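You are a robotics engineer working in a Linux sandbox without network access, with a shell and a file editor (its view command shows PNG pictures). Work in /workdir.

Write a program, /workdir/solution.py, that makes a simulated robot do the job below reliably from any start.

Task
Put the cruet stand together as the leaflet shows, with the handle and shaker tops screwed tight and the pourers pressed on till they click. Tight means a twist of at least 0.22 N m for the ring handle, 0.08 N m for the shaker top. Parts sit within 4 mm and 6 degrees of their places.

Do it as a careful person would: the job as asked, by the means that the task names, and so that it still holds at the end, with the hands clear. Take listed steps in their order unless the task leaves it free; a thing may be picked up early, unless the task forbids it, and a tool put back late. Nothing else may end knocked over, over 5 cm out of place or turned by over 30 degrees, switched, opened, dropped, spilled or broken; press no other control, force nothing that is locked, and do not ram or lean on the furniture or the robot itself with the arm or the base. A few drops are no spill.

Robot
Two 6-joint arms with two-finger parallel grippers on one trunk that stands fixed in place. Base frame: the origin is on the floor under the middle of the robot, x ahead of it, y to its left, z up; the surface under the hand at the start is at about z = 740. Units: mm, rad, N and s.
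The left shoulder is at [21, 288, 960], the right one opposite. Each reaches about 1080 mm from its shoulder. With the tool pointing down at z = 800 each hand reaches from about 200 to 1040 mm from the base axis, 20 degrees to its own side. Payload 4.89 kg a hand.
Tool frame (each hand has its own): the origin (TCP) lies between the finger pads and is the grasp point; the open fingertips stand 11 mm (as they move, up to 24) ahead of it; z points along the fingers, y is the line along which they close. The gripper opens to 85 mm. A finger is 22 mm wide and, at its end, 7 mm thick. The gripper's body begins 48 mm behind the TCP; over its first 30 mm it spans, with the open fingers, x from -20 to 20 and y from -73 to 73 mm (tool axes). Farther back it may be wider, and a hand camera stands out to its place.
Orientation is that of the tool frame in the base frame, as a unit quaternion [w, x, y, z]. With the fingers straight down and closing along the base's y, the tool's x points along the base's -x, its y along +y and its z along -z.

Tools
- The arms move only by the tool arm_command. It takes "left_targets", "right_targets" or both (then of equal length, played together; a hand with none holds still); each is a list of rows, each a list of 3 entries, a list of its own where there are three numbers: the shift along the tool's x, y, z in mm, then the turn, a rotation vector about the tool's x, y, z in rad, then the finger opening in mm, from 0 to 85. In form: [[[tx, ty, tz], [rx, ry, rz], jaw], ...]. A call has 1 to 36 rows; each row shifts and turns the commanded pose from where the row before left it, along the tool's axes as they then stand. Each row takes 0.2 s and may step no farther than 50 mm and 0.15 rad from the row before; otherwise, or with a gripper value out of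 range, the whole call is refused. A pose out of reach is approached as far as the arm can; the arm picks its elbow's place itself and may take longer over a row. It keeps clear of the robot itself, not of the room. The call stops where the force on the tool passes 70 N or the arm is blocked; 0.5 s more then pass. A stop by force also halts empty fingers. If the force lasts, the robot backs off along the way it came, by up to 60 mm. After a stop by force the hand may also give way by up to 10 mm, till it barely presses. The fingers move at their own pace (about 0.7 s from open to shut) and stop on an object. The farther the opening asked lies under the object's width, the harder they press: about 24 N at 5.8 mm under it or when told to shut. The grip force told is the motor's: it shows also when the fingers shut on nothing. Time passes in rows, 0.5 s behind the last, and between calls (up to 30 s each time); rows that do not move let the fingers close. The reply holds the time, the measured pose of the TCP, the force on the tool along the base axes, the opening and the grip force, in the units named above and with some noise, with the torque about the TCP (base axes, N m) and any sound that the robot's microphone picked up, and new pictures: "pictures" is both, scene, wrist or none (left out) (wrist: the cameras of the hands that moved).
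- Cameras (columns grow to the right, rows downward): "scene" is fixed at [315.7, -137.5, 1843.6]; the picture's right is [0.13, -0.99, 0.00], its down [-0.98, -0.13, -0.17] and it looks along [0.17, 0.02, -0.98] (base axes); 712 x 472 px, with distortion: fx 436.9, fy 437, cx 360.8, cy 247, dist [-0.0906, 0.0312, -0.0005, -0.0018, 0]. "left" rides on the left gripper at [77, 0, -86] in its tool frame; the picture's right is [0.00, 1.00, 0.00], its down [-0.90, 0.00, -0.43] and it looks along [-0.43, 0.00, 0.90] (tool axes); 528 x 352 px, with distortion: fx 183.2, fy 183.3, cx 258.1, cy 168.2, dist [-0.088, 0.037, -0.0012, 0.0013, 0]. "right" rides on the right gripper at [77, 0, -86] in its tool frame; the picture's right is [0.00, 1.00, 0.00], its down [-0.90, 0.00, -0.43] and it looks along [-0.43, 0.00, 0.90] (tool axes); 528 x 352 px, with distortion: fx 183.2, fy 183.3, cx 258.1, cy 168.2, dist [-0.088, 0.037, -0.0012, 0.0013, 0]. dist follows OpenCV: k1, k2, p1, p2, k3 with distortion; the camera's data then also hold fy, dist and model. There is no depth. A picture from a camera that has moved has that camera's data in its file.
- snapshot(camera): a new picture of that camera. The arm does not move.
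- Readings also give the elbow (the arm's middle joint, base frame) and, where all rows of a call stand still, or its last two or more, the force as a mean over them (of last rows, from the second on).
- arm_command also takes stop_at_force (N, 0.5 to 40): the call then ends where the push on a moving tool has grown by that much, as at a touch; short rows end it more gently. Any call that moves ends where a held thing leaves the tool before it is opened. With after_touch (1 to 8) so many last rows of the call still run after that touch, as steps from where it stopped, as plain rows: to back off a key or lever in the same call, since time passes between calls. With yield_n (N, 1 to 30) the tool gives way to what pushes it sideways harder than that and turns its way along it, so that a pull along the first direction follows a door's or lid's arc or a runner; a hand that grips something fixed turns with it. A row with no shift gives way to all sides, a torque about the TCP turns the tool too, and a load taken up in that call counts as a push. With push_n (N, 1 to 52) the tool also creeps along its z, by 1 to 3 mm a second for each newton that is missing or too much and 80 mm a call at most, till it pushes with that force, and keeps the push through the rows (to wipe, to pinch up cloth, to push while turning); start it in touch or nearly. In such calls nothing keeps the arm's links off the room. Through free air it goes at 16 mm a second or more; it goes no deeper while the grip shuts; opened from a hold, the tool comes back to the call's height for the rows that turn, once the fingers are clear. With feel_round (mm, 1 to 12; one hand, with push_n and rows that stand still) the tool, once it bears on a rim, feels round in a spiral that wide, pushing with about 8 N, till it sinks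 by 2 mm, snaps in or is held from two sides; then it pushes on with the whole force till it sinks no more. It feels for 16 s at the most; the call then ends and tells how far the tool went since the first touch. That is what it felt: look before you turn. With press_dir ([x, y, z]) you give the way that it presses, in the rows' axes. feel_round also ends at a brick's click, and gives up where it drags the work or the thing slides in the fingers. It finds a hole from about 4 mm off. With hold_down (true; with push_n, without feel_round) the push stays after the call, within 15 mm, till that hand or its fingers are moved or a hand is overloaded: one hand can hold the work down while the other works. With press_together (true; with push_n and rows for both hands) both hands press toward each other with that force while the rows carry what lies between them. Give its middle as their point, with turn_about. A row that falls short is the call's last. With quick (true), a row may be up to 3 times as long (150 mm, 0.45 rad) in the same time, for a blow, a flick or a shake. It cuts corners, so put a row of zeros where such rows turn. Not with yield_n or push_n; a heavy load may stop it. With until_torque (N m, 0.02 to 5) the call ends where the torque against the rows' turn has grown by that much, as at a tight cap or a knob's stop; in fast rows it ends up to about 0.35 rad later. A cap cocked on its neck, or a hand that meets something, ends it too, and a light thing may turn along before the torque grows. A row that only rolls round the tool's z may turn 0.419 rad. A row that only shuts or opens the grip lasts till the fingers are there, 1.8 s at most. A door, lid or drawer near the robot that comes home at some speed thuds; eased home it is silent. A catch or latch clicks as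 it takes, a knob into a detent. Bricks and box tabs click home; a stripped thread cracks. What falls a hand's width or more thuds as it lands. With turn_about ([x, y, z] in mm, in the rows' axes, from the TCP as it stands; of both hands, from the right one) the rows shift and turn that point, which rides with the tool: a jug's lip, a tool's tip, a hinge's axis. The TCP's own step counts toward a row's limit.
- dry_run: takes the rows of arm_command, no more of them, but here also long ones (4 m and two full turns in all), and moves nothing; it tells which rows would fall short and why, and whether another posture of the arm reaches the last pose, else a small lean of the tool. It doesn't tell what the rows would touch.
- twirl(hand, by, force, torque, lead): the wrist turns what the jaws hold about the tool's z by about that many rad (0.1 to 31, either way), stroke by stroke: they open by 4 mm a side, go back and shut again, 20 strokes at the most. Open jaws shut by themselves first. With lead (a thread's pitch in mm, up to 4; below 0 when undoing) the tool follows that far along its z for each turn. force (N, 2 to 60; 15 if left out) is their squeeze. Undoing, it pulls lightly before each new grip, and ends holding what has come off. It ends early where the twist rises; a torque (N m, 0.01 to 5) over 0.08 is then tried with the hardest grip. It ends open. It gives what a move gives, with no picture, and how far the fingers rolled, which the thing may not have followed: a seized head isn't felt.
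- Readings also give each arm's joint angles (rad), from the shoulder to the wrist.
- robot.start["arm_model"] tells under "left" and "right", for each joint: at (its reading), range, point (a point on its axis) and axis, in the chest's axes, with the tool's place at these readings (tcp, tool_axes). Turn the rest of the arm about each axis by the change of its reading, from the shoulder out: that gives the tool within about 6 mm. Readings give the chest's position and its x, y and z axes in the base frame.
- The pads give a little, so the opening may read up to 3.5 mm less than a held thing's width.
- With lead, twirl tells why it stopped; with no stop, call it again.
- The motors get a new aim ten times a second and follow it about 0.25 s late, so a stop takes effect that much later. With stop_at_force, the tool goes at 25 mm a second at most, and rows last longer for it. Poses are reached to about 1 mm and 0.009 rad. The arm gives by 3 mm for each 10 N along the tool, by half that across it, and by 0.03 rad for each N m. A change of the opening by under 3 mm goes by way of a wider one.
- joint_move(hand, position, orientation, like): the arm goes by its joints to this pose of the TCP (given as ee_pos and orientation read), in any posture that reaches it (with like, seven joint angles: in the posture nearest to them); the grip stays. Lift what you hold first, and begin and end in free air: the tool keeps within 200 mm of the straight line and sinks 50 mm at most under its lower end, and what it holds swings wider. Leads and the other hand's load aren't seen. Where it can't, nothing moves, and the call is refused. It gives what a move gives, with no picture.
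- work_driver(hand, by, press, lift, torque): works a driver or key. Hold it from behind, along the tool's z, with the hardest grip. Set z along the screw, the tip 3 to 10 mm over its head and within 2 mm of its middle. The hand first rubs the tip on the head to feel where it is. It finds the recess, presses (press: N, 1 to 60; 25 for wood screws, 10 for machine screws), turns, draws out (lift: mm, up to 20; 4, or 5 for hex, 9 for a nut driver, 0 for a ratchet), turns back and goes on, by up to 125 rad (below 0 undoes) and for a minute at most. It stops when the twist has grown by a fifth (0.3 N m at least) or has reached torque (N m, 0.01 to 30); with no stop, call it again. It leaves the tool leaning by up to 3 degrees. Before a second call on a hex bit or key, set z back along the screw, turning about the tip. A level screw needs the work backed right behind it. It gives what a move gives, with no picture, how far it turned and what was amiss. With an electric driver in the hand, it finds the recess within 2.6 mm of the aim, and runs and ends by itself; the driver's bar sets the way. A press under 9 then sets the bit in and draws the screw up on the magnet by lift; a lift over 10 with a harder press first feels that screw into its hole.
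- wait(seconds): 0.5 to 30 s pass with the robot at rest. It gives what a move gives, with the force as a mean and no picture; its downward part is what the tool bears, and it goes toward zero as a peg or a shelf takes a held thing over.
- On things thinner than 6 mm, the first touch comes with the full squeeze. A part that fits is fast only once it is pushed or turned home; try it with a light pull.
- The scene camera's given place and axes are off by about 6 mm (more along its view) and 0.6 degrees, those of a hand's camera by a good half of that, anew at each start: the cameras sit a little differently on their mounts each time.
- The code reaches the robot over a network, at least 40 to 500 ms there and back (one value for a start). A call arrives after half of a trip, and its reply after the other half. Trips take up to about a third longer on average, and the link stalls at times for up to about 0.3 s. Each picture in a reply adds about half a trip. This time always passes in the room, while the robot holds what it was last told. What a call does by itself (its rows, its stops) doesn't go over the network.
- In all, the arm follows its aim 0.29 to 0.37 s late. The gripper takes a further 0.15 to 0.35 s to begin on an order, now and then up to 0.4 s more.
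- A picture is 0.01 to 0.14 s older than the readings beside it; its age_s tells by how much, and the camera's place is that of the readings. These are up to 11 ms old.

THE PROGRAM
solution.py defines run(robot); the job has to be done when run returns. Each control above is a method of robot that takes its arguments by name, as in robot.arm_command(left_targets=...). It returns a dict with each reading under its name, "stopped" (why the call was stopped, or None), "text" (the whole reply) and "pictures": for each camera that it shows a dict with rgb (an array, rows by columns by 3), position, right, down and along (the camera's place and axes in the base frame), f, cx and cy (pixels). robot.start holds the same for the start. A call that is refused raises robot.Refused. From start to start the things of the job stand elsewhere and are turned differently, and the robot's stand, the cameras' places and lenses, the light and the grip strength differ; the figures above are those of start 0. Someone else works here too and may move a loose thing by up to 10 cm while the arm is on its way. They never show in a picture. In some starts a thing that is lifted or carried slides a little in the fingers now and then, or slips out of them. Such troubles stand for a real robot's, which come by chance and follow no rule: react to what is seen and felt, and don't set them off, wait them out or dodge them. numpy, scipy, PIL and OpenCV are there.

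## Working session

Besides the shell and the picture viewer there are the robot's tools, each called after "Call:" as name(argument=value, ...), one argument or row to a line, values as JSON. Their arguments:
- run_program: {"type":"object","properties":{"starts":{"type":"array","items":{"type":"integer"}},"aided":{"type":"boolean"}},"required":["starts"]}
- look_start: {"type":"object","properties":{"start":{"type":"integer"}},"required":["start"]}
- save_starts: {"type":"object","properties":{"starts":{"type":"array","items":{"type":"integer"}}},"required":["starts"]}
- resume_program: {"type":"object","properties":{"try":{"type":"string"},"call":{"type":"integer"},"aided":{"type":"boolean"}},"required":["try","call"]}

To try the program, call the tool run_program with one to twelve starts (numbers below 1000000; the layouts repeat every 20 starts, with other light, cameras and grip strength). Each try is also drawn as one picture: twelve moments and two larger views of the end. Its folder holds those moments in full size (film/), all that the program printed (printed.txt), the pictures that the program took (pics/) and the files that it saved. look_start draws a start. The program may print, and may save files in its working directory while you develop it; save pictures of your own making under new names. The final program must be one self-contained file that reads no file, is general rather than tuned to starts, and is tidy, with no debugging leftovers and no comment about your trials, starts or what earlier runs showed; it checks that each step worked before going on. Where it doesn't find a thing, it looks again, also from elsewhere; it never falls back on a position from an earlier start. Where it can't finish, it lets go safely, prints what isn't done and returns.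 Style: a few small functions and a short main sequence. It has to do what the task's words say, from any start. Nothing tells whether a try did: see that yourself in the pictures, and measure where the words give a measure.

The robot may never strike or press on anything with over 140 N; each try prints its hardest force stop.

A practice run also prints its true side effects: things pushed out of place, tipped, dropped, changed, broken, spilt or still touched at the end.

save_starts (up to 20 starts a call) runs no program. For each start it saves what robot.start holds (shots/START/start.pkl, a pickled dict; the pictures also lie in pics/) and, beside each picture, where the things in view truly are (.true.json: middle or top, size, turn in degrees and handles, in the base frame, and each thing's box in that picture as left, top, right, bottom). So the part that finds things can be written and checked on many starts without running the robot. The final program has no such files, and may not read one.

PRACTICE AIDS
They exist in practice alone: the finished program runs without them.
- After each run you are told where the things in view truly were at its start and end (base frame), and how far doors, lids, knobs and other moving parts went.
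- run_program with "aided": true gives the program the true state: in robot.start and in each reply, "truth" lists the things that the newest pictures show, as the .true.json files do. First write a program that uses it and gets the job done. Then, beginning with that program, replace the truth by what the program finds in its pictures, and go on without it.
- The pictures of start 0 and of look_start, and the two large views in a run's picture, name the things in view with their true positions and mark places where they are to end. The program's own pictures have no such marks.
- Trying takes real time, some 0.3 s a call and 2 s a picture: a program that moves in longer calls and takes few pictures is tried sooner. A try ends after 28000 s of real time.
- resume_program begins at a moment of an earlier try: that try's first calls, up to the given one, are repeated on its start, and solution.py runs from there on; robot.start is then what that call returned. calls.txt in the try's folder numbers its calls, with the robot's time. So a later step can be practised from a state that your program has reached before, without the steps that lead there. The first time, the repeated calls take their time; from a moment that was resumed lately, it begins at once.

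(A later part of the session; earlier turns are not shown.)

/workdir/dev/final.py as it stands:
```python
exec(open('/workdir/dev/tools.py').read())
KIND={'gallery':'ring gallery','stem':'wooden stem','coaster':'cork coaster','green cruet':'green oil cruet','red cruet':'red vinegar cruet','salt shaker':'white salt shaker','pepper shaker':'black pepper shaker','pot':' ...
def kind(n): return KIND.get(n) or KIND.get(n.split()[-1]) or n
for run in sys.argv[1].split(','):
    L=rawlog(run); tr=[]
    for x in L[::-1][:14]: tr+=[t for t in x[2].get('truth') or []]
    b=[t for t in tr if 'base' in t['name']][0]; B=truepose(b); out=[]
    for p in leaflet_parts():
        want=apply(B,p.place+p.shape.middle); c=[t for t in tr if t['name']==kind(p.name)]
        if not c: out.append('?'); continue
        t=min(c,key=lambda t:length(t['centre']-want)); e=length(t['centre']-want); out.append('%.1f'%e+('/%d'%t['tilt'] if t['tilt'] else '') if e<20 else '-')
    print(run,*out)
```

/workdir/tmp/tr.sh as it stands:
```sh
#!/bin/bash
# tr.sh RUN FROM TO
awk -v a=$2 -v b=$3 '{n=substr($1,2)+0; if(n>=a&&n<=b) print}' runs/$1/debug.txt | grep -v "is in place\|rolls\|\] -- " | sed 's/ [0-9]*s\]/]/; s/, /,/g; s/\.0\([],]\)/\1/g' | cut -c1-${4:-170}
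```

Call:
run_program(
  starts=[113,114,117,103,110,115,102,100,109,104,118,101],
  aided=true,
)

```text
start 113: the program ran to its end; ended at 2340 s after 760 calls; force stops 0; side effects: none; picture: runs/024_start113/film.png
truly, at the start (base frame, mm): marble cruet base middle [732.0, 121.0, 816.0], turned -9.0 degrees; ring gallery middle [682.0, 513.0, 754.0], turned 30.0 degrees; wooden stem middle [787.0, 349.0, 791.0], turned -74.0 degrees; cork coaster middle [687.0, 347.0, 753.0], turned 158.0 degrees; green oil cruet middle [670.0, -352.0, 791.0], turned 57.0 degrees; cork coaster middle [507.0, 142.0, 744.0], turned -16.0 degrees; red vinegar cruet middle [678.0, -10.0, 791.0], turned -149.0 degrees; white salt shaker middle [532.0, -294.0, 775.0], turned 116.0 degrees; black pepper shaker middle [873.0, -280.0, 775.0], turned -172.0 degrees; yellow mustard pot middle [804.0, -39.0, 776.0], turned 14.0 degrees; blue pot liner middle [462.0, -65.0, 772.0], turned 39.0 degrees; yellow pot lid middle [938.0, -162.0, 754.0], turned -133.0 degrees; ring handle middle [579.0, 67.0, 768.0], turned -13.0 degrees; green pourer middle [521.0, 3.0, 760.0], turned 36.0 degrees; red pourer middle [720.0, -86.0, 769.0], turned -15.0 degrees; shaker top middle [512.0, -226.0, 747.0], turned -15.0 degrees
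truly, at the end (base frame, mm): marble cruet base middle [732.0, 121.0, 816.0], turned -9.0 degrees; ring gallery middle [732.0, 119.0, 793.0], turned -8.0 degrees; wooden stem middle [735.0, 145.0, 840.0], turned -83.0 degrees; cork coaster middle [685.0, 153.0, 764.0], turned -167.0 degrees; green oil cruet middle [684.0, 152.0, 820.0], turned 93.0 degrees; cork coaster middle [787.0, 137.0, 764.0], turned -46.0 degrees; red vinegar cruet middle [788.0, 138.0, 820.0], turned -157.0 degrees; white salt shaker middle [662.0, 104.0, 795.0], turned 34.0 degrees; black pepper shaker middle [794.0, 87.0, 795.0], turned -33.0 degrees; yellow mustard pot middle [727.0, 92.0, 787.0], turned 95.0 degrees; blue pot liner middle [726.0, 92.0, 797.0], turned -44.0 degrees; yellow pot lid middle [727.0, 91.0, 835.0], turned -112.0 degrees; ring handle middle [736.0, 145.0, 911.0], turned 113.0 degrees; green pourer middle [684.0, 152.0, 881.0], turned 72.0 degrees; red pourer middle [788.0, 138.0, 881.0], turned 21.0 degrees; shaker top middle [662.0, 104.0, 830.0], turned -103.0 degrees
[72] Trouble: the left coaster does not go down to its place.
[142] The right coaster is not seen in its place; looking for it.
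[149] Trouble: no hand can get at the right coaster.
[760] real 3319 s, cpu 457 s, 761 calls

start 114: the program ran to its end; ended at 2923 s after 982 calls; force stops 0; side effects: none; picture: runs/024_start114/film.png
truly, at the start (base frame, mm): marble cruet base middle [647.0, 191.0, 816.0], turned -92.0 degrees; ring gallery middle [588.0, 521.0, 754.0], turned 148.0 degrees; wooden stem middle [737.0, 377.0, 791.0], turned -88.0 degrees; cork coaster middle [481.0, 276.0, 744.0], turned -39.0 degrees; green oil cruet middle [450.0, -31.0, 791.0], turned 72.0 degrees; cork coaster middle [788.0, 468.0, 750.0], turned 131.0 degrees; red vinegar cruet middle [713.0, -236.0, 791.0], turned 139.0 degrees; white salt shaker middle [620.0, -114.0, 784.0], turned -23.0 degrees; black pepper shaker middle [762.0, 231.0, 775.0], turned 120.0 degrees; yellow mustard pot middle [781.0, -82.0, 776.0], turned 23.0 degrees; blue pot liner middle [926.0, -86.0, 772.0], turned 101.0 degrees; yellow pot lid middle [438.0, 64.0, 754.0], turned -174.0 degrees; ring handle middle [757.0, 320.0, 768.0], turned 39.0 degrees; green pourer middle [703.0, -194.0, 750.0], turned -149.0 degrees; red pourer middle [548.0, 151.0, 760.0], turned -163.0 degrees; shaker top middle [754.0, 123.0, 747.0], turned -2.0 degrees
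truly, at the end (base frame, mm): marble cruet base middle [647.0, 191.0, 816.0], turned -92.0 degrees; ring gallery middle [646.0, 191.0, 793.0], turned -92.0 degrees; wooden stem middle [671.0, 190.0, 840.0], turned -106.0 degrees; cork coaster middle [674.0, 242.0, 764.0], turned -86.0 degrees; green oil cruet middle [675.0, 242.0, 820.0], turned 70.0 degrees; cork coaster middle [669.0, 139.0, 764.0], turned 73.0 degrees; red vinegar cruet middle [669.0, 138.0, 820.0], turned 167.0 degrees; white salt shaker middle [624.0, 259.0, 795.0], turned 139.0 degrees; black pepper shaker middle [618.0, 127.0, 795.0], turned 20.0 degrees; yellow mustard pot middle [618.0, 192.0, 787.0], turned 21.0 degrees; blue pot liner middle [617.0, 192.0, 797.0], turned 113.0 degrees; yellow pot lid middle [617.0, 192.0, 835.0], turned -101.0 degrees; ring handle middle [672.0, 190.0, 911.0], turned 118.0 degrees; green pourer middle [461.0, 65.0, 750.0], turned -2.0 degrees; red pourer middle [548.0, 151.0, 760.0], turned -163.0 degrees; shaker top middle [624.0, 259.0, 830.0], turned -109.0 degrees
[67] Standing the right coaster on a free spot.
[77] Trouble: the left hand was stopped: stopped in row 6 (left hand): the held thing left the tool; the commanded pose is now the measured one.
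[101] The right coaster has slid in the fingers.
[512] Standing the green pourer on a free spot.
[520] Laying the green pourer on a free spot.
[541] Laying the green pourer on a free spot.
[562] Laying the green pourer on a free spot.
[583] Laying the green pourer on a free spot.
[604] Laying the green pourer on a free spot.
[619] Trouble: the right hand was stopped: stopped in row 9 (right hand): the held thing left the tool; the commanded pose is now the measured one.
[632] Laying the green pourer on a free spot.
[654] Standing the green pourer on a free spot.
[663] Laying the green pourer on a free spot.
[684] Laying the green pourer on a free spot.
[706] Laying the green pourer on a free spot.
[726] Laying the green pourer on a free spot.
[748] Laying the green pourer on a free spot.
[768] Laying the green pourer on a free spot.
[789] Laying the green pourer on a free spot.
[810] Laying the green pourer on a free spot.
[830] Laying the green pourer on a free spot.
[851] Laying the green pourer on a free spot.
[873] Laying the green pourer on a free spot.
[894] Laying the green pourer on a free spot.
[914] Laying the green pourer on a free spot.
[935] Laying the green pourer on a free spot.
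[956] Laying the green pourer on a free spot.
[978] Giving up: the green pourer could not be put in place. Not done: green pourer, red pourer
[982] real 3720 s, cpu 445 s, 983 calls

start 117: the program ran to its end; ended at 2087 s after 729 calls; force stops 0; side effects: none; picture: runs/024_start117/film.png
truly, at the start (base frame, mm): marble cruet base middle [643.0, -2.0, 816.0], turned -101.0 degrees; ring gallery middle [775.0, 317.0, 754.0], turned 175.0 degrees; wooden stem middle [766.0, 170.0, 791.0], turned -90.0 degrees; cork coaster middle [697.0, 165.0, 753.0], turned -123.0 degrees; green oil cruet middle [756.0, -431.0, 791.0], turned 7.0 degrees; cork coaster middle [781.0, 56.0, 744.0], turned 25.0 degrees; red vinegar cruet middle [883.0, -242.0, 763.0], turned -69.0 degrees; white salt shaker middle [594.0, -470.0, 775.0], turned -81.0 degrees; black pepper shaker middle [508.0, -78.0, 775.0], turned -72.0 degrees; yellow mustard pot middle [890.0, -286.0, 767.0], turned 162.0 degrees; blue pot liner middle [789.0, -18.0, 772.0], turned 32.0 degrees; yellow pot lid middle [625.0, -244.0, 763.0], turned -20.0 degrees; ring handle middle [569.0, 261.0, 777.0], turned 92.0 degrees; green pourer middle [408.0, -68.0, 760.0], turned -153.0 degrees; red pourer middle [473.0, -382.0, 760.0], turned -38.0 degrees; shaker top middle [791.0, -78.0, 747.0], turned -77.0 degrees
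truly, at the end (base frame, mm): marble cruet base middle [672.0, 6.0, 816.0], turned -101.0 degrees; ring gallery middle [670.0, 6.0, 793.0], turned -101.0 degrees; wooden stem middle [695.0, 1.0, 840.0], turned -101.0 degrees; cork coaster middle [706.0, 53.0, 764.0], turned 137.0 degrees; green oil cruet middle [705.0, 52.0, 820.0], turned -49.0 degrees; cork coaster middle [686.0, -50.0, 764.0], turned 91.0 degrees; red vinegar cruet middle [687.0, -49.0, 820.0], turned 93.0 degrees; white salt shaker middle [659.0, 76.0, 795.0], turned 79.0 degrees; black pepper shaker middle [633.0, -53.0, 795.0], turned -82.0 degrees; yellow mustard pot middle [641.0, 11.0, 787.0], turned -104.0 degrees; blue pot liner middle [642.0, 12.0, 797.0], turned 6.0 degrees; yellow pot lid middle [642.0, 12.0, 835.0], turned 14.0 degrees; ring handle middle [696.0, 2.0, 911.0], turned -76.0 degrees; green pourer middle [705.0, 52.0, 881.0], turned 151.0 degrees; red pourer middle [687.0, -49.0, 881.0], turned 42.0 degrees; shaker top middle [659.0, 76.0, 830.0], turned -179.0 degrees
[135] The right coaster is not seen in its place; looking for it.
[604] Laying the red cruet on a free spot.
[628] Standing the red cruet on a free spot.
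[729] real 3211 s, cpu 440 s, 730 calls

start 103: the program ran to its end; ended at 2471 s after 828 calls; force stops 0; side effects: none; picture: runs/024_start103/film.png
truly, at the start (base frame, mm): marble cruet base middle [426.0, 184.0, 816.0], turned 165.0 degrees; ring gallery middle [562.0, 600.0, 752.0], turned -52.0 degrees; wooden stem middle [694.0, 390.0, 791.0], turned -88.0 degrees; cork coaster middle [577.0, 347.0, 752.0], turned -109.0 degrees; green oil cruet middle [687.0, 211.0, 791.0], turned -66.0 degrees; cork coaster middle [440.0, 388.0, 750.0], turned 82.0 degrees; red vinegar cruet middle [642.0, -162.0, 800.0], turned -90.0 degrees; white salt shaker middle [546.0, -162.0, 784.0], turned 101.0 degrees; black pepper shaker middle [589.0, -248.0, 775.0], turned -90.0 degrees; yellow mustard pot middle [739.0, -38.0, 776.0], turned -97.0 degrees; blue pot liner middle [672.0, 291.0, 772.0], turned -151.0 degrees; yellow pot lid middle [663.0, -65.0, 763.0], turned 58.0 degrees; ring handle middle [740.0, 285.0, 768.0], turned 155.0 degrees; green pourer middle [888.0, -41.0, 760.0], turned 11.0 degrees; red pourer middle [672.0, 85.0, 760.0], turned -116.0 degrees; shaker top middle [403.0, -58.0, 747.0], turned -137.0 degrees
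truly, at the end (base frame, mm): marble cruet base middle [415.0, 182.0, 816.0], turned 160.0 degrees; ring gallery middle [416.0, 184.0, 793.0], turned 161.0 degrees; wooden stem middle [407.0, 159.0, 840.0], turned -125.0 degrees; cork coaster middle [457.0, 142.0, 764.0], turned -82.0 degrees; green oil cruet middle [457.0, 140.0, 820.0], turned -146.0 degrees; cork coaster middle [358.0, 176.0, 764.0], turned 153.0 degrees; red vinegar cruet middle [358.0, 177.0, 820.0], turned -155.0 degrees; white salt shaker middle [487.0, 186.0, 795.0], turned 66.0 degrees; black pepper shaker middle [361.0, 229.0, 795.0], turned -42.0 degrees; yellow mustard pot middle [425.0, 210.0, 787.0], turned -161.0 degrees; yellow pot lid middle [425.0, 211.0, 835.0], turned 158.0 degrees; ring handle middle [407.0, 159.0, 911.0], turned -75.0 degrees; green pourer middle [457.0, 140.0, 881.0], turned 80.0 degrees; red pourer middle [358.0, 176.0, 881.0], turned -30.0 degrees; shaker top middle [487.0, 186.0, 830.0], turned 29.0 degrees; shaker top middle [361.0, 229.0, 830.0], turned 115.0 degrees
[41] Standing the left coaster on a free spot.
[93] Trouble: the left coaster does not go down to its place.
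[143] Trouble: the left coaster does not go down to its place.
[192] Trouble: the left coaster does not go down to its place.
[245] The left coaster is not seen in its place; looking for it.
[274] Standing the right coaster on a free spot.
[326] Trouble: the left hand was stopped: stopped in row 19 (left hand): the held thing left the tool; the commanded pose is now the measured one.
[828] real 3295 s, cpu 409 s, 829 calls

start 110: the program ran to its end; ended at 2206 s after 780 calls; force stops 0; side effects: none; picture: runs/024_start110/film.png
truly, at the start (base frame, mm): marble cruet base middle [736.0, 150.0, 816.0], turned -90.0 degrees; ring gallery middle [784.0, 448.0, 754.0], turned -21.0 degrees; wooden stem middle [865.0, 340.0, 791.0], turned -87.0 degrees; cork coaster middle [853.0, 282.0, 749.0], turned 61.0 degrees; green oil cruet middle [555.0, -46.0, 791.0], turned -97.0 degrees; cork coaster middle [610.0, 393.0, 751.0], turned 115.0 degrees; red vinegar cruet middle [885.0, -11.0, 800.0], turned -166.0 degrees; white salt shaker middle [541.0, -176.0, 775.0], turned -65.0 degrees; black pepper shaker middle [755.0, -72.0, 784.0], turned -178.0 degrees; yellow mustard pot middle [929.0, -126.0, 771.0], turned 177.0 degrees; blue pot liner middle [642.0, -311.0, 772.0], turned -146.0 degrees; yellow pot lid middle [864.0, 77.0, 754.0], turned 36.0 degrees; ring handle middle [851.0, 170.0, 768.0], turned 118.0 degrees; green pourer middle [572.0, 181.0, 760.0], turned -150.0 degrees; red pourer middle [635.0, 212.0, 760.0], turned 179.0 degrees; shaker top middle [626.0, -247.0, 747.0], turned 77.0 degrees
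truly, at the end (base frame, mm): marble cruet base middle [735.0, 151.0, 816.0], turned -92.0 degrees; ring gallery middle [734.0, 151.0, 793.0], turned -92.0 degrees; wooden stem middle [761.0, 150.0, 840.0], turned -90.0 degrees; cork coaster middle [757.0, 97.0, 764.0], turned 90.0 degrees; green oil cruet middle [763.0, 202.0, 820.0], turned -100.0 degrees; cork coaster middle [762.0, 202.0, 764.0], turned 70.0 degrees; red vinegar cruet middle [757.0, 98.0, 820.0], turned -63.0 degrees; white salt shaker middle [711.0, 218.0, 795.0], turned 75.0 degrees; black pepper shaker middle [707.0, 87.0, 795.0], turned -83.0 degrees; yellow mustard pot middle [705.0, 152.0, 787.0], turned -140.0 degrees; blue pot liner middle [706.0, 152.0, 797.0], turned -118.0 degrees; yellow pot lid middle [706.0, 152.0, 835.0], turned 84.0 degrees; ring handle middle [760.0, 150.0, 911.0], turned -67.0 degrees; green pourer middle [763.0, 202.0, 881.0], turned 133.0 degrees; red pourer middle [757.0, 98.0, 881.0], turned 117.0 degrees; shaker top middle [711.0, 218.0, 830.0], turned 22.0 degrees
[41] Standing the left coaster on a free spot.
[87] Standing the right coaster on a free spot.
[133] Trouble: the right coaster does not go down to its place.
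[312] Standing the pot on a free spot.
[445] Trouble: the left hand was stopped: stopped in row 2 (left hand): the held thing left the tool; the commanded pose is now the measured one.
[459] Standing the pepper shaker on a free spot.
[598] Standing the pepper top on a free spot.
[780] real 3058 s, cpu 395 s, 781 calls

start 115: the program ran to its end; ended at 1720 s after 592 calls; force stops 0; side effects: none; picture: runs/024_start115/film.png
truly, at the start (base frame, mm): marble cruet base middle [447.0, 101.0, 816.0], turned -99.0 degrees; ring gallery middle [553.0, 425.0, 754.0], turned 36.0 degrees; wooden stem middle [706.0, 286.0, 791.0], turned -85.0 degrees; cork coaster middle [616.0, 250.0, 753.0], turned -156.0 degrees; green oil cruet middle [664.0, -207.0, 800.0], turned 73.0 degrees; cork coaster middle [447.0, 272.0, 750.0], turned 94.0 degrees; red vinegar cruet middle [400.0, -111.0, 791.0], turned -162.0 degrees; white salt shaker middle [832.0, -227.0, 775.0], turned 86.0 degrees; black pepper shaker middle [609.0, 131.0, 775.0], turned 75.0 degrees; yellow mustard pot middle [730.0, 49.0, 767.0], turned 46.0 degrees; blue pot liner middle [663.0, 37.0, 772.0], turned 80.0 degrees; yellow pot lid middle [600.0, 12.0, 754.0], turned 179.0 degrees; ring handle middle [684.0, 140.0, 768.0], turned 14.0 degrees; green pourer middle [653.0, -324.0, 760.0], turned -60.0 degrees; red pourer middle [572.0, 73.0, 760.0], turned 84.0 degrees; shaker top middle [733.0, -137.0, 756.0], turned 79.0 degrees
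truly, at the end (base frame, mm): marble cruet base middle [447.0, 100.0, 816.0], turned -99.0 degrees; ring gallery middle [446.0, 100.0, 793.0], turned -99.0 degrees; wooden stem middle [472.0, 97.0, 840.0], turned -97.0 degrees; cork coaster middle [480.0, 148.0, 764.0], turned 152.0 degrees; green oil cruet middle [481.0, 147.0, 820.0], turned -11.0 degrees; cork coaster middle [464.0, 44.0, 764.0], turned 132.0 degrees; red vinegar cruet middle [463.0, 44.0, 820.0], turned -141.0 degrees; white salt shaker middle [433.0, 169.0, 795.0], turned 179.0 degrees; black pepper shaker middle [410.0, 39.0, 795.0], turned -22.0 degrees; yellow mustard pot middle [417.0, 105.0, 787.0], turned 22.0 degrees; blue pot liner middle [418.0, 104.0, 797.0], turned 71.0 degrees; yellow pot lid middle [419.0, 105.0, 835.0], turned -115.0 degrees; ring handle middle [472.0, 96.0, 911.0], turned 104.0 degrees; green pourer middle [481.0, 147.0, 881.0], turned 20.0 degrees; red pourer middle [463.0, 43.0, 881.0], turned 89.0 degrees; shaker top middle [410.0, 39.0, 830.0], turned 60.0 degrees
[70] Standing the right coaster on a free spot.
[592] real 2611 s, cpu 346 s, 593 calls

start 102: the program ran to its end; ended at 2257 s after 672 calls; force stops 0; side effects: none; picture: runs/024_start102/film.png
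truly, at the start (base frame, mm): marble cruet base middle [586.0, 50.0, 816.0], turned -90.0 degrees; ring gallery middle [576.0, 423.0, 753.0], turned -141.0 degrees; wooden stem middle [722.0, 214.0, 791.0], turned -91.0 degrees; cork coaster middle [420.0, 54.0, 744.0], turned 128.0 degrees; green oil cruet middle [539.0, -303.0, 800.0], turned 3.0 degrees; cork coaster middle [636.0, 228.0, 753.0], turned -102.0 degrees; red vinegar cruet middle [644.0, -234.0, 800.0], turned -180.0 degrees; white salt shaker middle [723.0, -65.0, 778.0], turned 156.0 degrees; black pepper shaker middle [387.0, -127.0, 775.0], turned -85.0 degrees; yellow mustard pot middle [374.0, -37.0, 767.0], turned -155.0 degrees; blue pot liner middle [712.0, -23.0, 772.0], turned -175.0 degrees; yellow pot lid middle [737.0, 69.0, 754.0], turned -29.0 degrees; ring handle middle [403.0, 214.0, 768.0], turned 36.0 degrees; green pourer middle [428.0, -266.0, 760.0], turned -133.0 degrees; red pourer middle [561.0, -162.0, 769.0], turned 95.0 degrees; shaker top middle [888.0, -279.0, 747.0], turned -34.0 degrees
truly, at the end (base frame, mm): marble cruet base middle [586.0, 50.0, 816.0], turned -90.0 degrees; ring gallery middle [584.0, 50.0, 793.0], turned -90.0 degrees; wooden stem middle [610.0, 49.0, 840.0], turned -107.0 degrees; cork coaster middle [610.0, -2.0, 764.0], turned 160.0 degrees; green oil cruet middle [611.0, 101.0, 820.0], turned -147.0 degrees; cork coaster middle [611.0, 102.0, 764.0], turned -146.0 degrees; red vinegar cruet middle [610.0, -2.0, 820.0], turned 135.0 degrees; white salt shaker middle [561.0, 116.0, 795.0], turned -44.0 degrees; black pepper shaker middle [561.0, -15.0, 795.0], turned -130.0 degrees; yellow mustard pot middle [557.0, 49.0, 787.0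], turned -126.0 degrees; blue pot liner middle [557.0, 49.0, 797.0], turned -144.0 degrees; yellow pot lid middle [558.0, 49.0, 835.0], turned -29.0 degrees; ring handle middle [611.0, 50.0, 911.0], turned 107.0 degrees; green pourer middle [611.0, 101.0, 881.0], turned -43.0 degrees; red pourer middle [610.0, -2.0, 881.0], turned 155.0 degrees; shaker top middle [561.0, 116.0, 830.0], turned -145.0 degrees
[98] Trouble: the right coaster does not go down to its place.
[118] Standing the right coaster on a free spot.
[122] The right coaster is not where it was seen; looking for it.
[366] Standing the salt shaker on a free spot.
[672] real 3093 s, cpu 394 s, 673 calls

start 100: the program ran to its end; ended at 1836 s after 598 calls; force stops 0; side effects: none; picture: runs/024_start100/film.png
truly, at the start (base frame, mm): marble cruet base middle [609.0, -6.0, 816.0], turned -90.0 degrees; ring gallery middle [603.0, 288.0, 754.0], turned 177.0 degrees; wooden stem middle [771.0, 168.0, 791.0], turned -90.0 degrees; cork coaster middle [483.0, 11.0, 744.0], turned 8.0 degrees; green oil cruet middle [891.0, -265.0, 791.0], turned -26.0 degrees; cork coaster middle [492.0, 158.0, 744.0], turned 7.0 degrees; red vinegar cruet middle [577.0, -169.0, 800.0], turned -161.0 degrees; white salt shaker middle [848.0, -379.0, 775.0], turned -67.0 degrees; black pepper shaker middle [748.0, -89.0, 757.0], turned -179.0 degrees; yellow mustard pot middle [430.0, -390.0, 767.0], turned -39.0 degrees; blue pot liner middle [473.0, -142.0, 772.0], turned -89.0 degrees; yellow pot lid middle [679.0, -156.0, 763.0], turned -118.0 degrees; ring handle middle [780.0, -22.0, 768.0], turned 148.0 degrees; green pourer middle [710.0, -76.0, 760.0], turned -115.0 degrees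; red pourer middle [566.0, -408.0, 760.0], turned 43.0 degrees; shaker top middle [531.0, -249.0, 756.0], turned -17.0 degrees
truly, at the end (base frame, mm): marble cruet base middle [609.0, -5.0, 816.0], turned -90.0 degrees; ring gallery middle [607.0, -5.0, 793.0], turned -90.0 degrees; wooden stem middle [633.0, -6.0, 840.0], turned -106.0 degrees; cork coaster middle [634.0, 46.0, 764.0], turned 37.0 degrees; green oil cruet middle [633.0, 46.0, 820.0], turned -101.0 degrees; cork coaster middle [634.0, -57.0, 764.0], turned -52.0 degrees; red vinegar cruet middle [633.0, -58.0, 820.0], turned 139.0 degrees; white salt shaker middle [583.0, 60.0, 795.0], turned 57.0 degrees; black pepper shaker middle [582.0, -72.0, 795.0], turned -21.0 degrees; yellow mustard pot middle [579.0, -6.0, 787.0], turned 66.0 degrees; blue pot liner middle [579.0, -6.0, 797.0], turned -105.0 degrees; yellow pot lid middle [579.0, -6.0, 835.0], turned -134.0 degrees; ring handle middle [634.0, -6.0, 911.0], turned -79.0 degrees; green pourer middle [633.0, 46.0, 881.0], turned -54.0 degrees; red pourer middle [633.0, -58.0, 881.0], turned -167.0 degrees; shaker top middle [583.0, 60.0, 830.0], turned -137.0 degrees
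[307] Standing the pepper shaker on a free spot.
[598] real 2758 s, cpu 364 s, 599 calls

start 109: the program ran to its end; ended at 1913 s after 649 calls; force stops 0; side effects: none; picture: runs/024_start109/film.png
truly, at the start (base frame, mm): marble cruet base middle [504.0, -5.0, 816.0], turned -86.0 degrees; ring gallery middle [534.0, 401.0, 754.0], turned 35.0 degrees; wooden stem middle [723.0, 223.0, 791.0], turned -88.0 degrees; cork coaster middle [381.0, 190.0, 744.0], turned -30.0 degrees; green oil cruet middle [705.0, -140.0, 800.0], turned 103.0 degrees; cork coaster middle [689.0, -24.0, 744.0], turned 37.0 degrees; red vinegar cruet middle [827.0, -277.0, 764.0], turned 88.0 degrees; white salt shaker middle [708.0, -406.0, 775.0], turned 8.0 degrees; black pepper shaker middle [438.0, -221.0, 775.0], turned 59.0 degrees; yellow mustard pot middle [633.0, -239.0, 776.0], turned 101.0 degrees; blue pot liner middle [426.0, -159.0, 756.0], turned -91.0 degrees; yellow pot lid middle [393.0, -325.0, 754.0], turned 174.0 degrees; ring handle middle [679.0, 106.0, 768.0], turned -55.0 degrees; green pourer middle [527.0, -248.0, 769.0], turned -157.0 degrees; red pourer middle [578.0, -331.0, 769.0], turned -33.0 degrees; shaker top middle [554.0, -424.0, 747.0], turned 113.0 degrees
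truly, at the end (base frame, mm): marble cruet base middle [504.0, -5.0, 816.0], turned -86.0 degrees; ring gallery middle [502.0, -5.0, 793.0], turned -86.0 degrees; wooden stem middle [528.0, -3.0, 840.0], turned -113.0 degrees; cork coaster middle [525.0, 49.0, 764.0], turned -41.0 degrees; green oil cruet middle [525.0, 49.0, 820.0], turned -13.0 degrees; cork coaster middle [532.0, -55.0, 764.0], turned 10.0 degrees; red vinegar cruet middle [533.0, -55.0, 820.0], turned -136.0 degrees; white salt shaker middle [474.0, 59.0, 795.0], turned 125.0 degrees; black pepper shaker middle [483.0, -72.0, 795.0], turned 176.0 degrees; yellow mustard pot middle [475.0, -7.0, 787.0], turned 127.0 degrees; blue pot liner middle [475.0, -7.0, 797.0], turned 46.0 degrees; yellow pot lid middle [474.0, -7.0, 835.0], turned -46.0 degrees; ring handle middle [529.0, -3.0, 911.0], turned 93.0 degrees; green pourer middle [525.0, 49.0, 881.0], turned -63.0 degrees; red pourer middle [533.0, -55.0, 881.0], turned 61.0 degrees; shaker top middle [474.0, 59.0, 830.0], turned -6.0 degrees
[215] The pot is not where it was seen; looking for it.
[241] Standing the liner on a free spot.
[429] Standing the red cruet on a free spot.
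[438] Standing the red cruet on a free spot.
[446] Laying the red cruet on a free spot.
[556] Standing the red cruet on a free spot.
[649] real 2835 s, cpu 391 s, 650 calls

start 104: the program ran to its end; ended at 1918 s after 612 calls; force stops 0; side effects: none; picture: runs/024_start104/film.png
truly, at the start (base frame, mm): marble cruet base middle [625.0, 5.0, 816.0], turned -95.0 degrees; ring gallery middle [532.0, 315.0, 754.0], turned 165.0 degrees; wooden stem middle [731.0, 189.0, 791.0], turned -84.0 degrees; cork coaster middle [756.0, 33.0, 744.0], turned 82.0 degrees; green oil cruet middle [831.0, -451.0, 791.0], turned 140.0 degrees; cork coaster middle [684.0, 376.0, 753.0], turned -176.0 degrees; red vinegar cruet middle [879.0, -318.0, 763.0], turned 94.0 degrees; white salt shaker middle [444.0, -108.0, 775.0], turned -134.0 degrees; black pepper shaker middle [413.0, -266.0, 775.0], turned -117.0 degrees; yellow mustard pot middle [767.0, -76.0, 767.0], turned 130.0 degrees; blue pot liner middle [665.0, -353.0, 781.0], turned 137.0 degrees; yellow pot lid middle [502.0, -428.0, 754.0], turned 166.0 degrees; ring handle middle [416.0, 76.0, 768.0], turned 22.0 degrees; green pourer middle [554.0, -197.0, 769.0], turned 43.0 degrees; red pourer middle [774.0, -211.0, 769.0], turned -105.0 degrees; shaker top middle [360.0, -127.0, 747.0], turned 165.0 degrees
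truly, at the end (base frame, mm): marble cruet base middle [625.0, 5.0, 816.0], turned -95.0 degrees; ring gallery middle [623.0, 5.0, 793.0], turned -94.0 degrees; wooden stem middle [649.0, 2.0, 840.0], turned -88.0 degrees; cork coaster middle [645.0, -49.0, 764.0], turned 47.0 degrees; green oil cruet middle [654.0, 55.0, 820.0], turned 90.0 degrees; cork coaster middle [655.0, 55.0, 764.0], turned 124.0 degrees; red vinegar cruet middle [645.0, -49.0, 820.0], turned 161.0 degrees; white salt shaker middle [604.0, 74.0, 795.0], turned -34.0 degrees; black pepper shaker middle [594.0, -58.0, 795.0], turned -59.0 degrees; yellow mustard pot middle [596.0, 7.0, 787.0], turned 156.0 degrees; blue pot liner middle [596.0, 7.0, 797.0], turned 147.0 degrees; yellow pot lid middle [595.0, 7.0, 835.0], turned -138.0 degrees; ring handle middle [650.0, 3.0, 911.0], turned 103.0 degrees; green pourer middle [654.0, 55.0, 881.0], turned 113.0 degrees; red pourer middle [645.0, -49.0, 881.0], turned -65.0 degrees; shaker top middle [594.0, -58.0, 830.0], turned 35.0 degrees
[257] The lid is not where it was seen; looking for it.
[291] The salt shaker is not where it was seen; looking for it.
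[316] Standing the pepper shaker on a free spot.
[500] Laying the red cruet on a free spot.
[521] Standing the red cruet on a free spot.
[612] real 2915 s, cpu 403 s, 613 calls

start 118: the program ran to its end; ended at 1828 s after 647 calls; force stops 0; side effects: none; picture: runs/024_start118/film.png
truly, at the start (base frame, mm): marble cruet base middle [754.0, 150.0, 816.0], turned -91.0 degrees; ring gallery middle [709.0, 589.0, 752.0], turned 148.0 degrees; wooden stem middle [865.0, 390.0, 791.0], turned -80.0 degrees; cork coaster middle [601.0, 87.0, 744.0], turned 78.0 degrees; green oil cruet middle [904.0, -171.0, 800.0], turned -176.0 degrees; cork coaster middle [880.0, 190.0, 744.0], turned 158.0 degrees; red vinegar cruet middle [866.0, -95.0, 800.0], turned -90.0 degrees; white salt shaker middle [862.0, 86.0, 775.0], turned 155.0 degrees; black pepper shaker middle [761.0, -63.0, 784.0], turned -170.0 degrees; yellow mustard pot middle [871.0, -259.0, 767.0], turned -143.0 degrees; blue pot liner middle [628.0, 199.0, 772.0], turned -121.0 degrees; yellow pot lid middle [797.0, -258.0, 754.0], turned 168.0 degrees; ring handle middle [589.0, 286.0, 748.0], turned -39.0 degrees; green pourer middle [460.0, 76.0, 760.0], turned 147.0 degrees; red pourer middle [568.0, -299.0, 760.0], turned 132.0 degrees; shaker top middle [764.0, -127.0, 756.0], turned -65.0 degrees
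truly, at the end (base frame, mm): marble cruet base middle [784.0, 211.0, 816.0], turned -92.0 degrees; ring gallery middle [782.0, 212.0, 793.0], turned -92.0 degrees; wooden stem middle [809.0, 210.0, 840.0], turned -96.0 degrees; cork coaster middle [809.0, 262.0, 764.0], turned 47.0 degrees; green oil cruet middle [810.0, 263.0, 820.0], turned 152.0 degrees; cork coaster middle [807.0, 158.0, 764.0], turned 81.0 degrees; red vinegar cruet middle [806.0, 158.0, 820.0], turned -61.0 degrees; white salt shaker middle [760.0, 279.0, 795.0], turned -138.0 degrees; black pepper shaker middle [756.0, 148.0, 795.0], turned -143.0 degrees; yellow mustard pot middle [753.0, 212.0, 787.0], turned -128.0 degrees; blue pot liner middle [753.0, 212.0, 797.0], turned -77.0 degrees; yellow pot lid middle [753.0, 212.0, 835.0], turned 166.0 degrees; ring handle middle [808.0, 210.0, 911.0], turned 40.0 degrees; green pourer middle [810.0, 263.0, 881.0], turned 101.0 degrees; red pourer middle [806.0, 158.0, 881.0], turned 175.0 degrees; shaker top middle [756.0, 148.0, 830.0], turned -20.0 degrees
[383] Standing the salt top on a free spot.
[565] Trouble: there is no free way for the right hand.
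[647] real 2854 s, cpu 394 s, 648 calls

start 101: the program ran to its end; ended at 2210 s after 669 calls; force stops 0; side effects: none; picture: runs/024_start101/film.png
truly, at the start (base frame, mm): marble cruet base middle [657.0, 113.0, 816.0], turned 167.0 degrees; ring gallery middle [576.0, 485.0, 754.0], turned 84.0 degrees; wooden stem middle [733.0, 298.0, 791.0], turned -87.0 degrees; cork coaster middle [560.0, 278.0, 753.0], turned -85.0 degrees; green oil cruet middle [393.0, -184.0, 791.0], turned 108.0 degrees; cork coaster middle [342.0, 170.0, 744.0], turned 105.0 degrees; red vinegar cruet middle [626.0, -24.0, 800.0], turned -116.0 degrees; white salt shaker middle [669.0, -108.0, 784.0], turned 44.0 degrees; black pepper shaker middle [367.0, -55.0, 775.0], turned 124.0 degrees; yellow mustard pot middle [585.0, -133.0, 776.0], turned -71.0 degrees; blue pot liner middle [447.0, 132.0, 772.0], turned 101.0 degrees; yellow pot lid middle [704.0, -271.0, 759.0], turned 39.0 degrees; ring handle middle [504.0, 190.0, 768.0], turned 167.0 degrees; green pourer middle [862.0, -184.0, 760.0], turned 16.0 degrees; red pourer middle [722.0, -118.0, 769.0], turned -161.0 degrees; shaker top middle [451.0, 63.0, 747.0], turned 64.0 degrees
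truly, at the end (base frame, mm): marble cruet base middle [603.0, 96.0, 816.0], turned 170.0 degrees; ring gallery middle [604.0, 97.0, 793.0], turned 169.0 degrees; wooden stem middle [598.0, 71.0, 840.0], turned -112.0 degrees; cork coaster middle [650.0, 62.0, 764.0], turned -81.0 degrees; green oil cruet middle [650.0, 63.0, 820.0], turned 172.0 degrees; cork coaster middle [548.0, 81.0, 764.0], turned 63.0 degrees; red vinegar cruet middle [547.0, 82.0, 820.0], turned 159.0 degrees; white salt shaker middle [673.0, 109.0, 795.0], turned 64.0 degrees; black pepper shaker middle [544.0, 133.0, 795.0], turned -174.0 degrees; yellow mustard pot middle [609.0, 125.0, 787.0], turned -96.0 degrees; yellow pot lid middle [608.0, 125.0, 835.0], turned 135.0 degrees; ring handle middle [599.0, 71.0, 911.0], turned -77.0 degrees; green pourer middle [650.0, 63.0, 881.0], turned -25.0 degrees; red pourer middle [547.0, 82.0, 881.0], turned -171.0 degrees; shaker top middle [673.0, 109.0, 830.0], turned -60.0 degrees; shaker top middle [544.0, 133.0, 830.0], turned -35.0 degrees
[106] Trouble: the right coaster does not go down to its place.
[318] Standing the lid on a free spot.
[669] real 3061 s, cpu 378 s, 670 calls
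```

```bash
cd /workdir; tmp/tr.sh 024_start114 510 720 150 | grep -v "before\|stand \|base"; awk '{print $(NF-2)}' tmp/mc1.txt | sort | uniq -c | sort -rn | head -5; grep -c . tmp/mc1.txt; grep -c NONE tmp/mc1.txt; grep -c OFF tmp/mc1.txt
```

```text
[512] Standing the green pourer on a free spot.
[512] pick green pourer [703.7,-194.5,751.1] lean 107 right tilt 60 w27/43
[520]   confirm green pourer True [703.1,-193.8,750.3] lean 111.3 merit [[0.86,80],[1.03,82],[1.07,97],[0.79,80]] err [0.1,0.2,0.3] tilt 112
[520]   picked False opening 43.0
[520] Laying the green pourer on a free spot.
[520] pick green pourer [703.1,-193.8,750.3] lean 111 right tilt 90 w27/43
[528]   confirm green pourer True [703.2,-193.2,750.4] lean 113.9 merit [[0.8,84],[1.05,82],[0.93,85],[0.89,80]] err [0.2,0.8,0.4] tilt 112
[533]   picked True opening 26.5
[541] Laying the green pourer on a free spot.
[541] pick green pourer [480,45,750.3] lean 111 right tilt 110 w27/43
[550]   confirm green pourer True [479,43.9,750.2] lean 112.3 merit [[0.9,82],[1.1,83],[1.02,84],[0.94,72]] err [0,-0.1,0.2] tilt 112
[554]   picked True opening 26.8
[562] Laying the green pourer on a free spot.
[562] pick green pourer [480,45,750.3] lean 111 right tilt 110 w27/43
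[570]   confirm green pourer True [481.3,45,750.1] lean 112.9 merit [[0.88,83],[1.17,80],[0.96,84],[0.94,72]] err [0.3,-0,0.1] tilt 112
[575]   picked True opening 27.2
[583] Laying the green pourer on a free spot.
[583] pick green pourer [480,45,750.3] lean 111 right tilt 110 w27/43
[591]   confirm green pourer True [479.3,44.8,750.1] lean 113.2 merit [[0.88,84],[1.16,82],[0.95,85],[0.99,71]] err [0.3,-0.2,0.1] tilt 112
[596]   picked True opening 26.6
[604] Laying the green pourer on a free spot.
[604] pick green pourer [480,45,750.3] lean 111 right tilt 110 w27/43
[612]   confirm green pourer True [480.5,44.1,750.1] lean 113.2 merit [[0.92,82],[1.17,82],[0.95,84],[0.99,71]] err [0.5,0.1,0.1] tilt 112
[618]   picked True opening 26.5
[619] Trouble: the right hand was stopped: stopped in row 9 (right hand): the held thing left the tool; the commanded pose is now the measured one.
[628]   find True [('green pourer',([447,52,751],110))]
[632] Laying the green pourer on a free spot.
[632] pick green pourer [447.2,51.6,750.7] lean 110 left tilt 90 w27/43
[641]   confirm green pourer True [446.9,51.7,750.3] lean 111.6 merit [[0.96,80],[0.96,83],[1,97],[0.9,80]] err [-0.1,-0.3,0.3] tilt 112
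[646]   picked True opening 26.8
[654] Standing the green pourer on a free spot.
[654] pick green pourer [460,65,750.6] lean 110 left tilt 60 w27/43
[663]   confirm green pourer True [459.2,64.4,750.3] lean 111.7 merit [[0.94,80],[0.97,83],[0.92,84],[0.99,80]] err [0.2,0.4,0.3] tilt 112
[663]   picked False opening 43.7
[663] Laying the green pourer on a free spot.
[663] pick green pourer [459.2,64.4,750.3] lean 112 left tilt 110 w27/43
[672]   confirm green pourer True [459.3,64.3,750.1] lean 113.1 merit [[0.89,82],[0.95,83],[0.9,86],[0.9,73]] err [0.3,0.3,0.1] tilt 112
[676]   picked True opening 26.6
[684] Laying the green pourer on a free spot.
[684] pick green pourer [460,65,750.2] lean 112 left tilt 90 w27/43
[693]   confirm green pourer True [460,64.1,750.2] lean 112.0 merit [[0.98,80],[0.95,84],[0.92,85],[0.87,80]] err [0,0.1,0.2] tilt 112
[698]   picked True opening 26.5
[706] Laying the green pourer on a free spot.
[706] pick green pourer [460,65,750.2] lean 112 left tilt 90 w27/43
[715]   confirm green pourer True [461.2,64.7,750.1] lean 112.5 merit [[0.9,82],[0.91,85],[0.95,85],[0.86,80]] err [0.2,-0.3,0.1] tilt 112
[718]   picked True opening 26.5
    107 stand
     66 lay
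     24 red
     24 green
     13 salt
261
11
4
```

```bash
cd /workdir; grep "NONE\|OFF" tmp/mc1.txt; grep " lay " tmp/mc1.txt | awk '{print $3,$4}' | sed 's/\[.*//' | sort | uniq -c; tmp/tr.sh 024_start118 552 585 170; tmp/tr.sh 024_start117 120 165 170
```

```text
023_start10 184 ring handle [837. 169.] NONE base 8.0
023_start19 114 stem [678. 217.] NONE base 0.0
023_start13 416 pepper shaker [1049.  -91.] NONE leaflet 5.0
023_start13 377 pepper shaker [1078. -115.] NONE wall 0.0
023_start13 494 pepper shaker [1020.  -76.] NONE leaflet 0.0
023_start10 297 pot OFF TABLE
023_start13 416 pepper shaker [1035.  -96.] NONE leaflet 0.0
023_start10 400 pepper shaker OFF TABLE
023_start11 500 red cruet OFF TABLE
023_start9 118 stem [744. 190.] NONE leaflet -0.0
023_start8 130 ring handle [760. -62.] NONE pot 0.0
023_start13 455 pepper shaker [1073.  -97.] NONE wall 1.0
023_start13 416 pepper shaker [1070. -110.] NONE wall 4.0
023_start17 375 salt shaker OFF TABLE
023_start13 416 pepper shaker [1059.  -99.] NONE leaflet 1.0
      6 green pourer
      9 lid 
      3 liner 
      1 pepper shaker
     23 pepper top
      4 pot 
      2 red pourer
     16 ring handle
     22 salt top
      3 stem 
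[556]   picked True opening 46.0
[560]   before err [0.9,0.4,0.3] tilt 0 lean 0.1
[563]   lowered [1,1.1,0.1] F [0.5,0.3,1]
[565] Trouble: there is no free way for the right hand.
[572]   confirm base True [783.1,211.1,816.5] lean 0.0 merit [[0.88,211],[1.05,262]] err [-0.9,0.1,0.5] tilt 0
[572]   stand lid off [0.4,-0.4,-0]  err [-0,-0.4,-0] tilt 0
[572]   stand green cruet off [0,-0,-0]  err [0,-0.7,-0] tilt 0
[572] pick red cruet [866.2,-95,800] lean 0 right tilt 25 w46/62
[576]   confirm red cruet True [866.4,-94.7,800] lean 0.0 merit [[1.07,155],[1.12,157]] err [0.4,0.3,0] tilt 0
[579]   picked True opening 45.5
[583]   before err [0.1,1,-0.7] tilt 0 lean 0.2
[585]   lowered [0.8,0.1,-0.6] F [0.4,-0.2,5.1]
[123]   lowered [-5.7,4.9,1.4] F [-1.1,-0.3,8]
[129]   confirm base True [671.3,6,816.5] lean 0.0 merit [[0.9,584],[0.92,581]] err [0.3,0,0.5] tilt 0
[135]   stand right coaster off [0,-0,0] amiss err [5.6,-5.5,-2.5] tilt 5
[135] The right coaster is not seen in its place; looking for it.
[141]   find True [('right coaster',([680,-44,765],0))]
[146]   confirm base True [671.5,6.2,816.5] lean 0.0 merit [[0.91,611],[0.93,579]] err [0.5,0.2,0.5] tilt 0
[146] pick right coaster [680.1,-44.4,765.1] lean 0 right tilt 0 w53/69
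[151]   confirm right coaster True [680.2,-44.1,765.3] lean 0.0 merit [[1.27,61],[1.34,73]] err [0.2,-0.1,-1.7] tilt 5
[154]   picked True opening 53.2
[158]   before err [-0,-0.3,-1.2] tilt 6 lean 0.4
[161]   lowered [-0.3,-0.9,1] F [-0.7,-0.5,-0.1]
```

```bash
cd /workdir; tmp/tr.sh 024_start104 248 345 170 | grep -v "before\|base"; echo; tmp/tr.sh 024_start109 420 470 170 | grep -v "before\|base"; python3 dev/final.py 024_start113,024_start117,024_start103,024_start110,024_start115,024_start102,024_start100,024_start109,024_start104,024_start118,024_start101 | cut -c1-200
```

```text
[253]   stand liner off [0,-0,0]  err [-0.7,0.6,0] tilt 0
[253] pick lid [501.6,-428.6,754] lean 0 right tilt 0 w14/30
[257]   confirm lid False [501.6,-428.6,754] lean 0.0 merit [[0.01,100],[-0.05,100]] err [-0.4,-0.6,0] tilt 0
[257]   find False [('lid',([502,-429,754],0))]
[257] The lid is not where it was seen; looking for it.
[263]   confirm salt shaker False [443.9,-108.7,775] lean 0.0 merit [[0.37,53]] err [-0.1,-0.7,0] tilt 0
[263]   find True [('lid',([441,-378,754],0)),('salt shaker',([814,-57,796],10))]
[263]   picked False opening 85.4
[263] pick lid [440.5,-378.3,754] lean 0 right tilt 0 w14/30
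[268]   confirm lid True [440.5,-378.1,754] lean 0.0 merit [[0.99,101],[0.99,100]] err [0.5,-0.1,0] tilt 0
[272]   picked True opening 14.5
[281]   lowered [-0.1,0.1,0] F [-0.3,0.9,1.3]
[287]   stand lid off [0,-0,-0]  err [0.3,0.3,-0] tilt 0
[287] pick salt shaker [814,-56.6,795.7] lean 10 right tilt 0 w34/50
[291]   confirm salt shaker False [814,-56.6,795.7] lean 9.9 merit [[0.04,145],[-0.07,142]] 
[291]   find False [('salt shaker',([814,-57,796],10))]
[291] The salt shaker is not where it was seen; looking for it.
[297]   find True [('salt shaker',([443,-109,775],0))]
[297]   picked False opening 85.2
[297] pick_up cpu 20
[297] pick salt shaker [443,-108.6,775] lean 0 right tilt 0 w34/50
[301]   confirm salt shaker True [444,-108.5,775] lean 0.0 merit [[0.93,142],[1.06,141]] err [-0,-0.5,0] tilt 0
[304]   picked True opening 33.7
[310]   lowered [-0,0,0.1] F [-0.4,0.4,1]
[316]   stand salt shaker off [-0.2,-0.1,0]  err [0.5,-0,0] tilt 0
[316] Standing the pepper shaker on a free spot.
[316] pick pepper shaker [414.2,-256.6,778.7] lean 20 right tilt 12 w34/50
[320]   confirm pepper shaker False [414.2,-256.6,778.7] lean 20.4 merit [[0.61,141],[0.17,140]] err [1.2,9.4,3.7] tilt 0
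[320]   find True [('pepper shaker',([413,-266,775],0))]
[320]   picked False opening 50.2
[320] pick pepper shaker [413.1,-265.8,775] lean 0 right tilt 0 w34/50
[324]   confirm pepper shaker True [413.2,-265,775] lean 0.0 merit [[1.01,141],[0.93,141]] err [0.2,1,0] tilt 0
[327]   picked True opening 34.0
[334]   lowered [-0.1,0.3,0.2] F [0.2,-0.4,-0.6]
[340]   stand pepper shaker off [-0,0,0]  err [-0.3,0.1,0] tilt 0
[340] pick salt top [484.2,-4.4,747.3] lean 0 right tilt 0 w35/51
[344]   confirm salt top True [484.4,-4.4,747.3] lean 0.0 merit [[1.28,53],[1.23,52]] 

[425]   press_and_turn True [0.03,-0.04,0.13,0.05,0.1,0.14,0.17,0.15]
[429]   stand salt top off [-0.1,1,-0]  err [0,-0.5,-0.7] tilt 0
[429] Standing the red cruet on a free spot.
[429] pick red cruet [828.6,-277.1,764.8] lean 88 right tilt 60 w46/62
[438]   confirm red cruet True [828.4,-276.9,764.5] lean 88.3 merit [[0.95,149],[1.02,134],[1.13,110],[1.14,110]] err [1.4,0.1,0.5] tilt 89
[438]   picked False opening 62.6
[438] Standing the red cruet on a free spot.
[438] pick red cruet [828.4,-276.9,764.5] lean 88 right tilt 60 w46/62
[446]   confirm red cruet True [828.3,-277,764.1] lean 88.7 merit [[0.97,148],[1.02,134],[1.14,112],[0.92,153]] err [1.3,0,0.1] tilt 89
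[446]   picked False opening 62.3
[446] Laying the red cruet on a free spot.
[446] pick red cruet [828.3,-277,764.1] lean 89 right tilt 135 w46/62
[454]   confirm red cruet True [828.1,-276.8,765.2] lean 87.5 merit [[0.93,146],[0.98,134],[1.06,113],[0.73,103]] err [1.1,0.2,1.2] tilt 89
[458]   picked True opening 46.1
[470] pick pepper top [886,-273,747.3] lean 0 right tilt 0 w35/51
024_start113 0.6 0.2 0.6 0.8 0.5 0.8 1.5 0.8 1.9 2.2 2.2 - 1.3 1.0 1.3 1.0
024_start117 0.6 0.3 0.7 0.9 0.9 1.9 1.0 0.9 0.6 1.3 1.2 - 1.0 1.2 1.0 1.4
024_start103 1.6 1.0 0.7 0.4 0.6 0.5 1.6 1.1 2.5 1.0 2.7 - 2.1 0.5 2.1 1.1
024_start110 0.9 0.6 0.9 1.7 0.9 0.5 0.9 0.9 0.6 1.2 1.2 - 2.0 0.7 2.0 0.7
024_start115 1.0 1.2 0.9 1.3 1.2 0.8 0.9 1.6 1.5 1.1 - 1.6 2.0 0.5 2.0 1.0
024_start102 0.7 0.3 0.6 1.0 0.9 1.3 1.4 2.1 1.1 1.5 1.6 - 1.3 0.6 1.3 0.6
024_start100 1.2 0.7 0.6 1.0 1.3 1.1 1.1 1.1 1.1 1.5 1.6 - 1.2 1.2 1.2 1.2
024_start109 0.6 0.2 0.6 0.4 1.0 0.9 0.9 0.6 0.7 0.9 1.3 - 0.8 1.3 0.8 1.3
024_start104 1.3 0.3 0.6 0.9 1.0 1.0 1.0 0.8 1.4 1.0 - 1.5 0.6 0.6 0.6 0.6
024_start118 1.1 0.6 1.1 0.7 0.6 1.3 1.3 1.3 1.3 2.1 - 2.4 1.0 0.7 1.0 0.7
024_start101 1.0 0.4 1.1 1.3 1.2 1.1 1.7 0.6 1.3 1.6 1.7 - 0.5 0.8 0.5 1.2
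```

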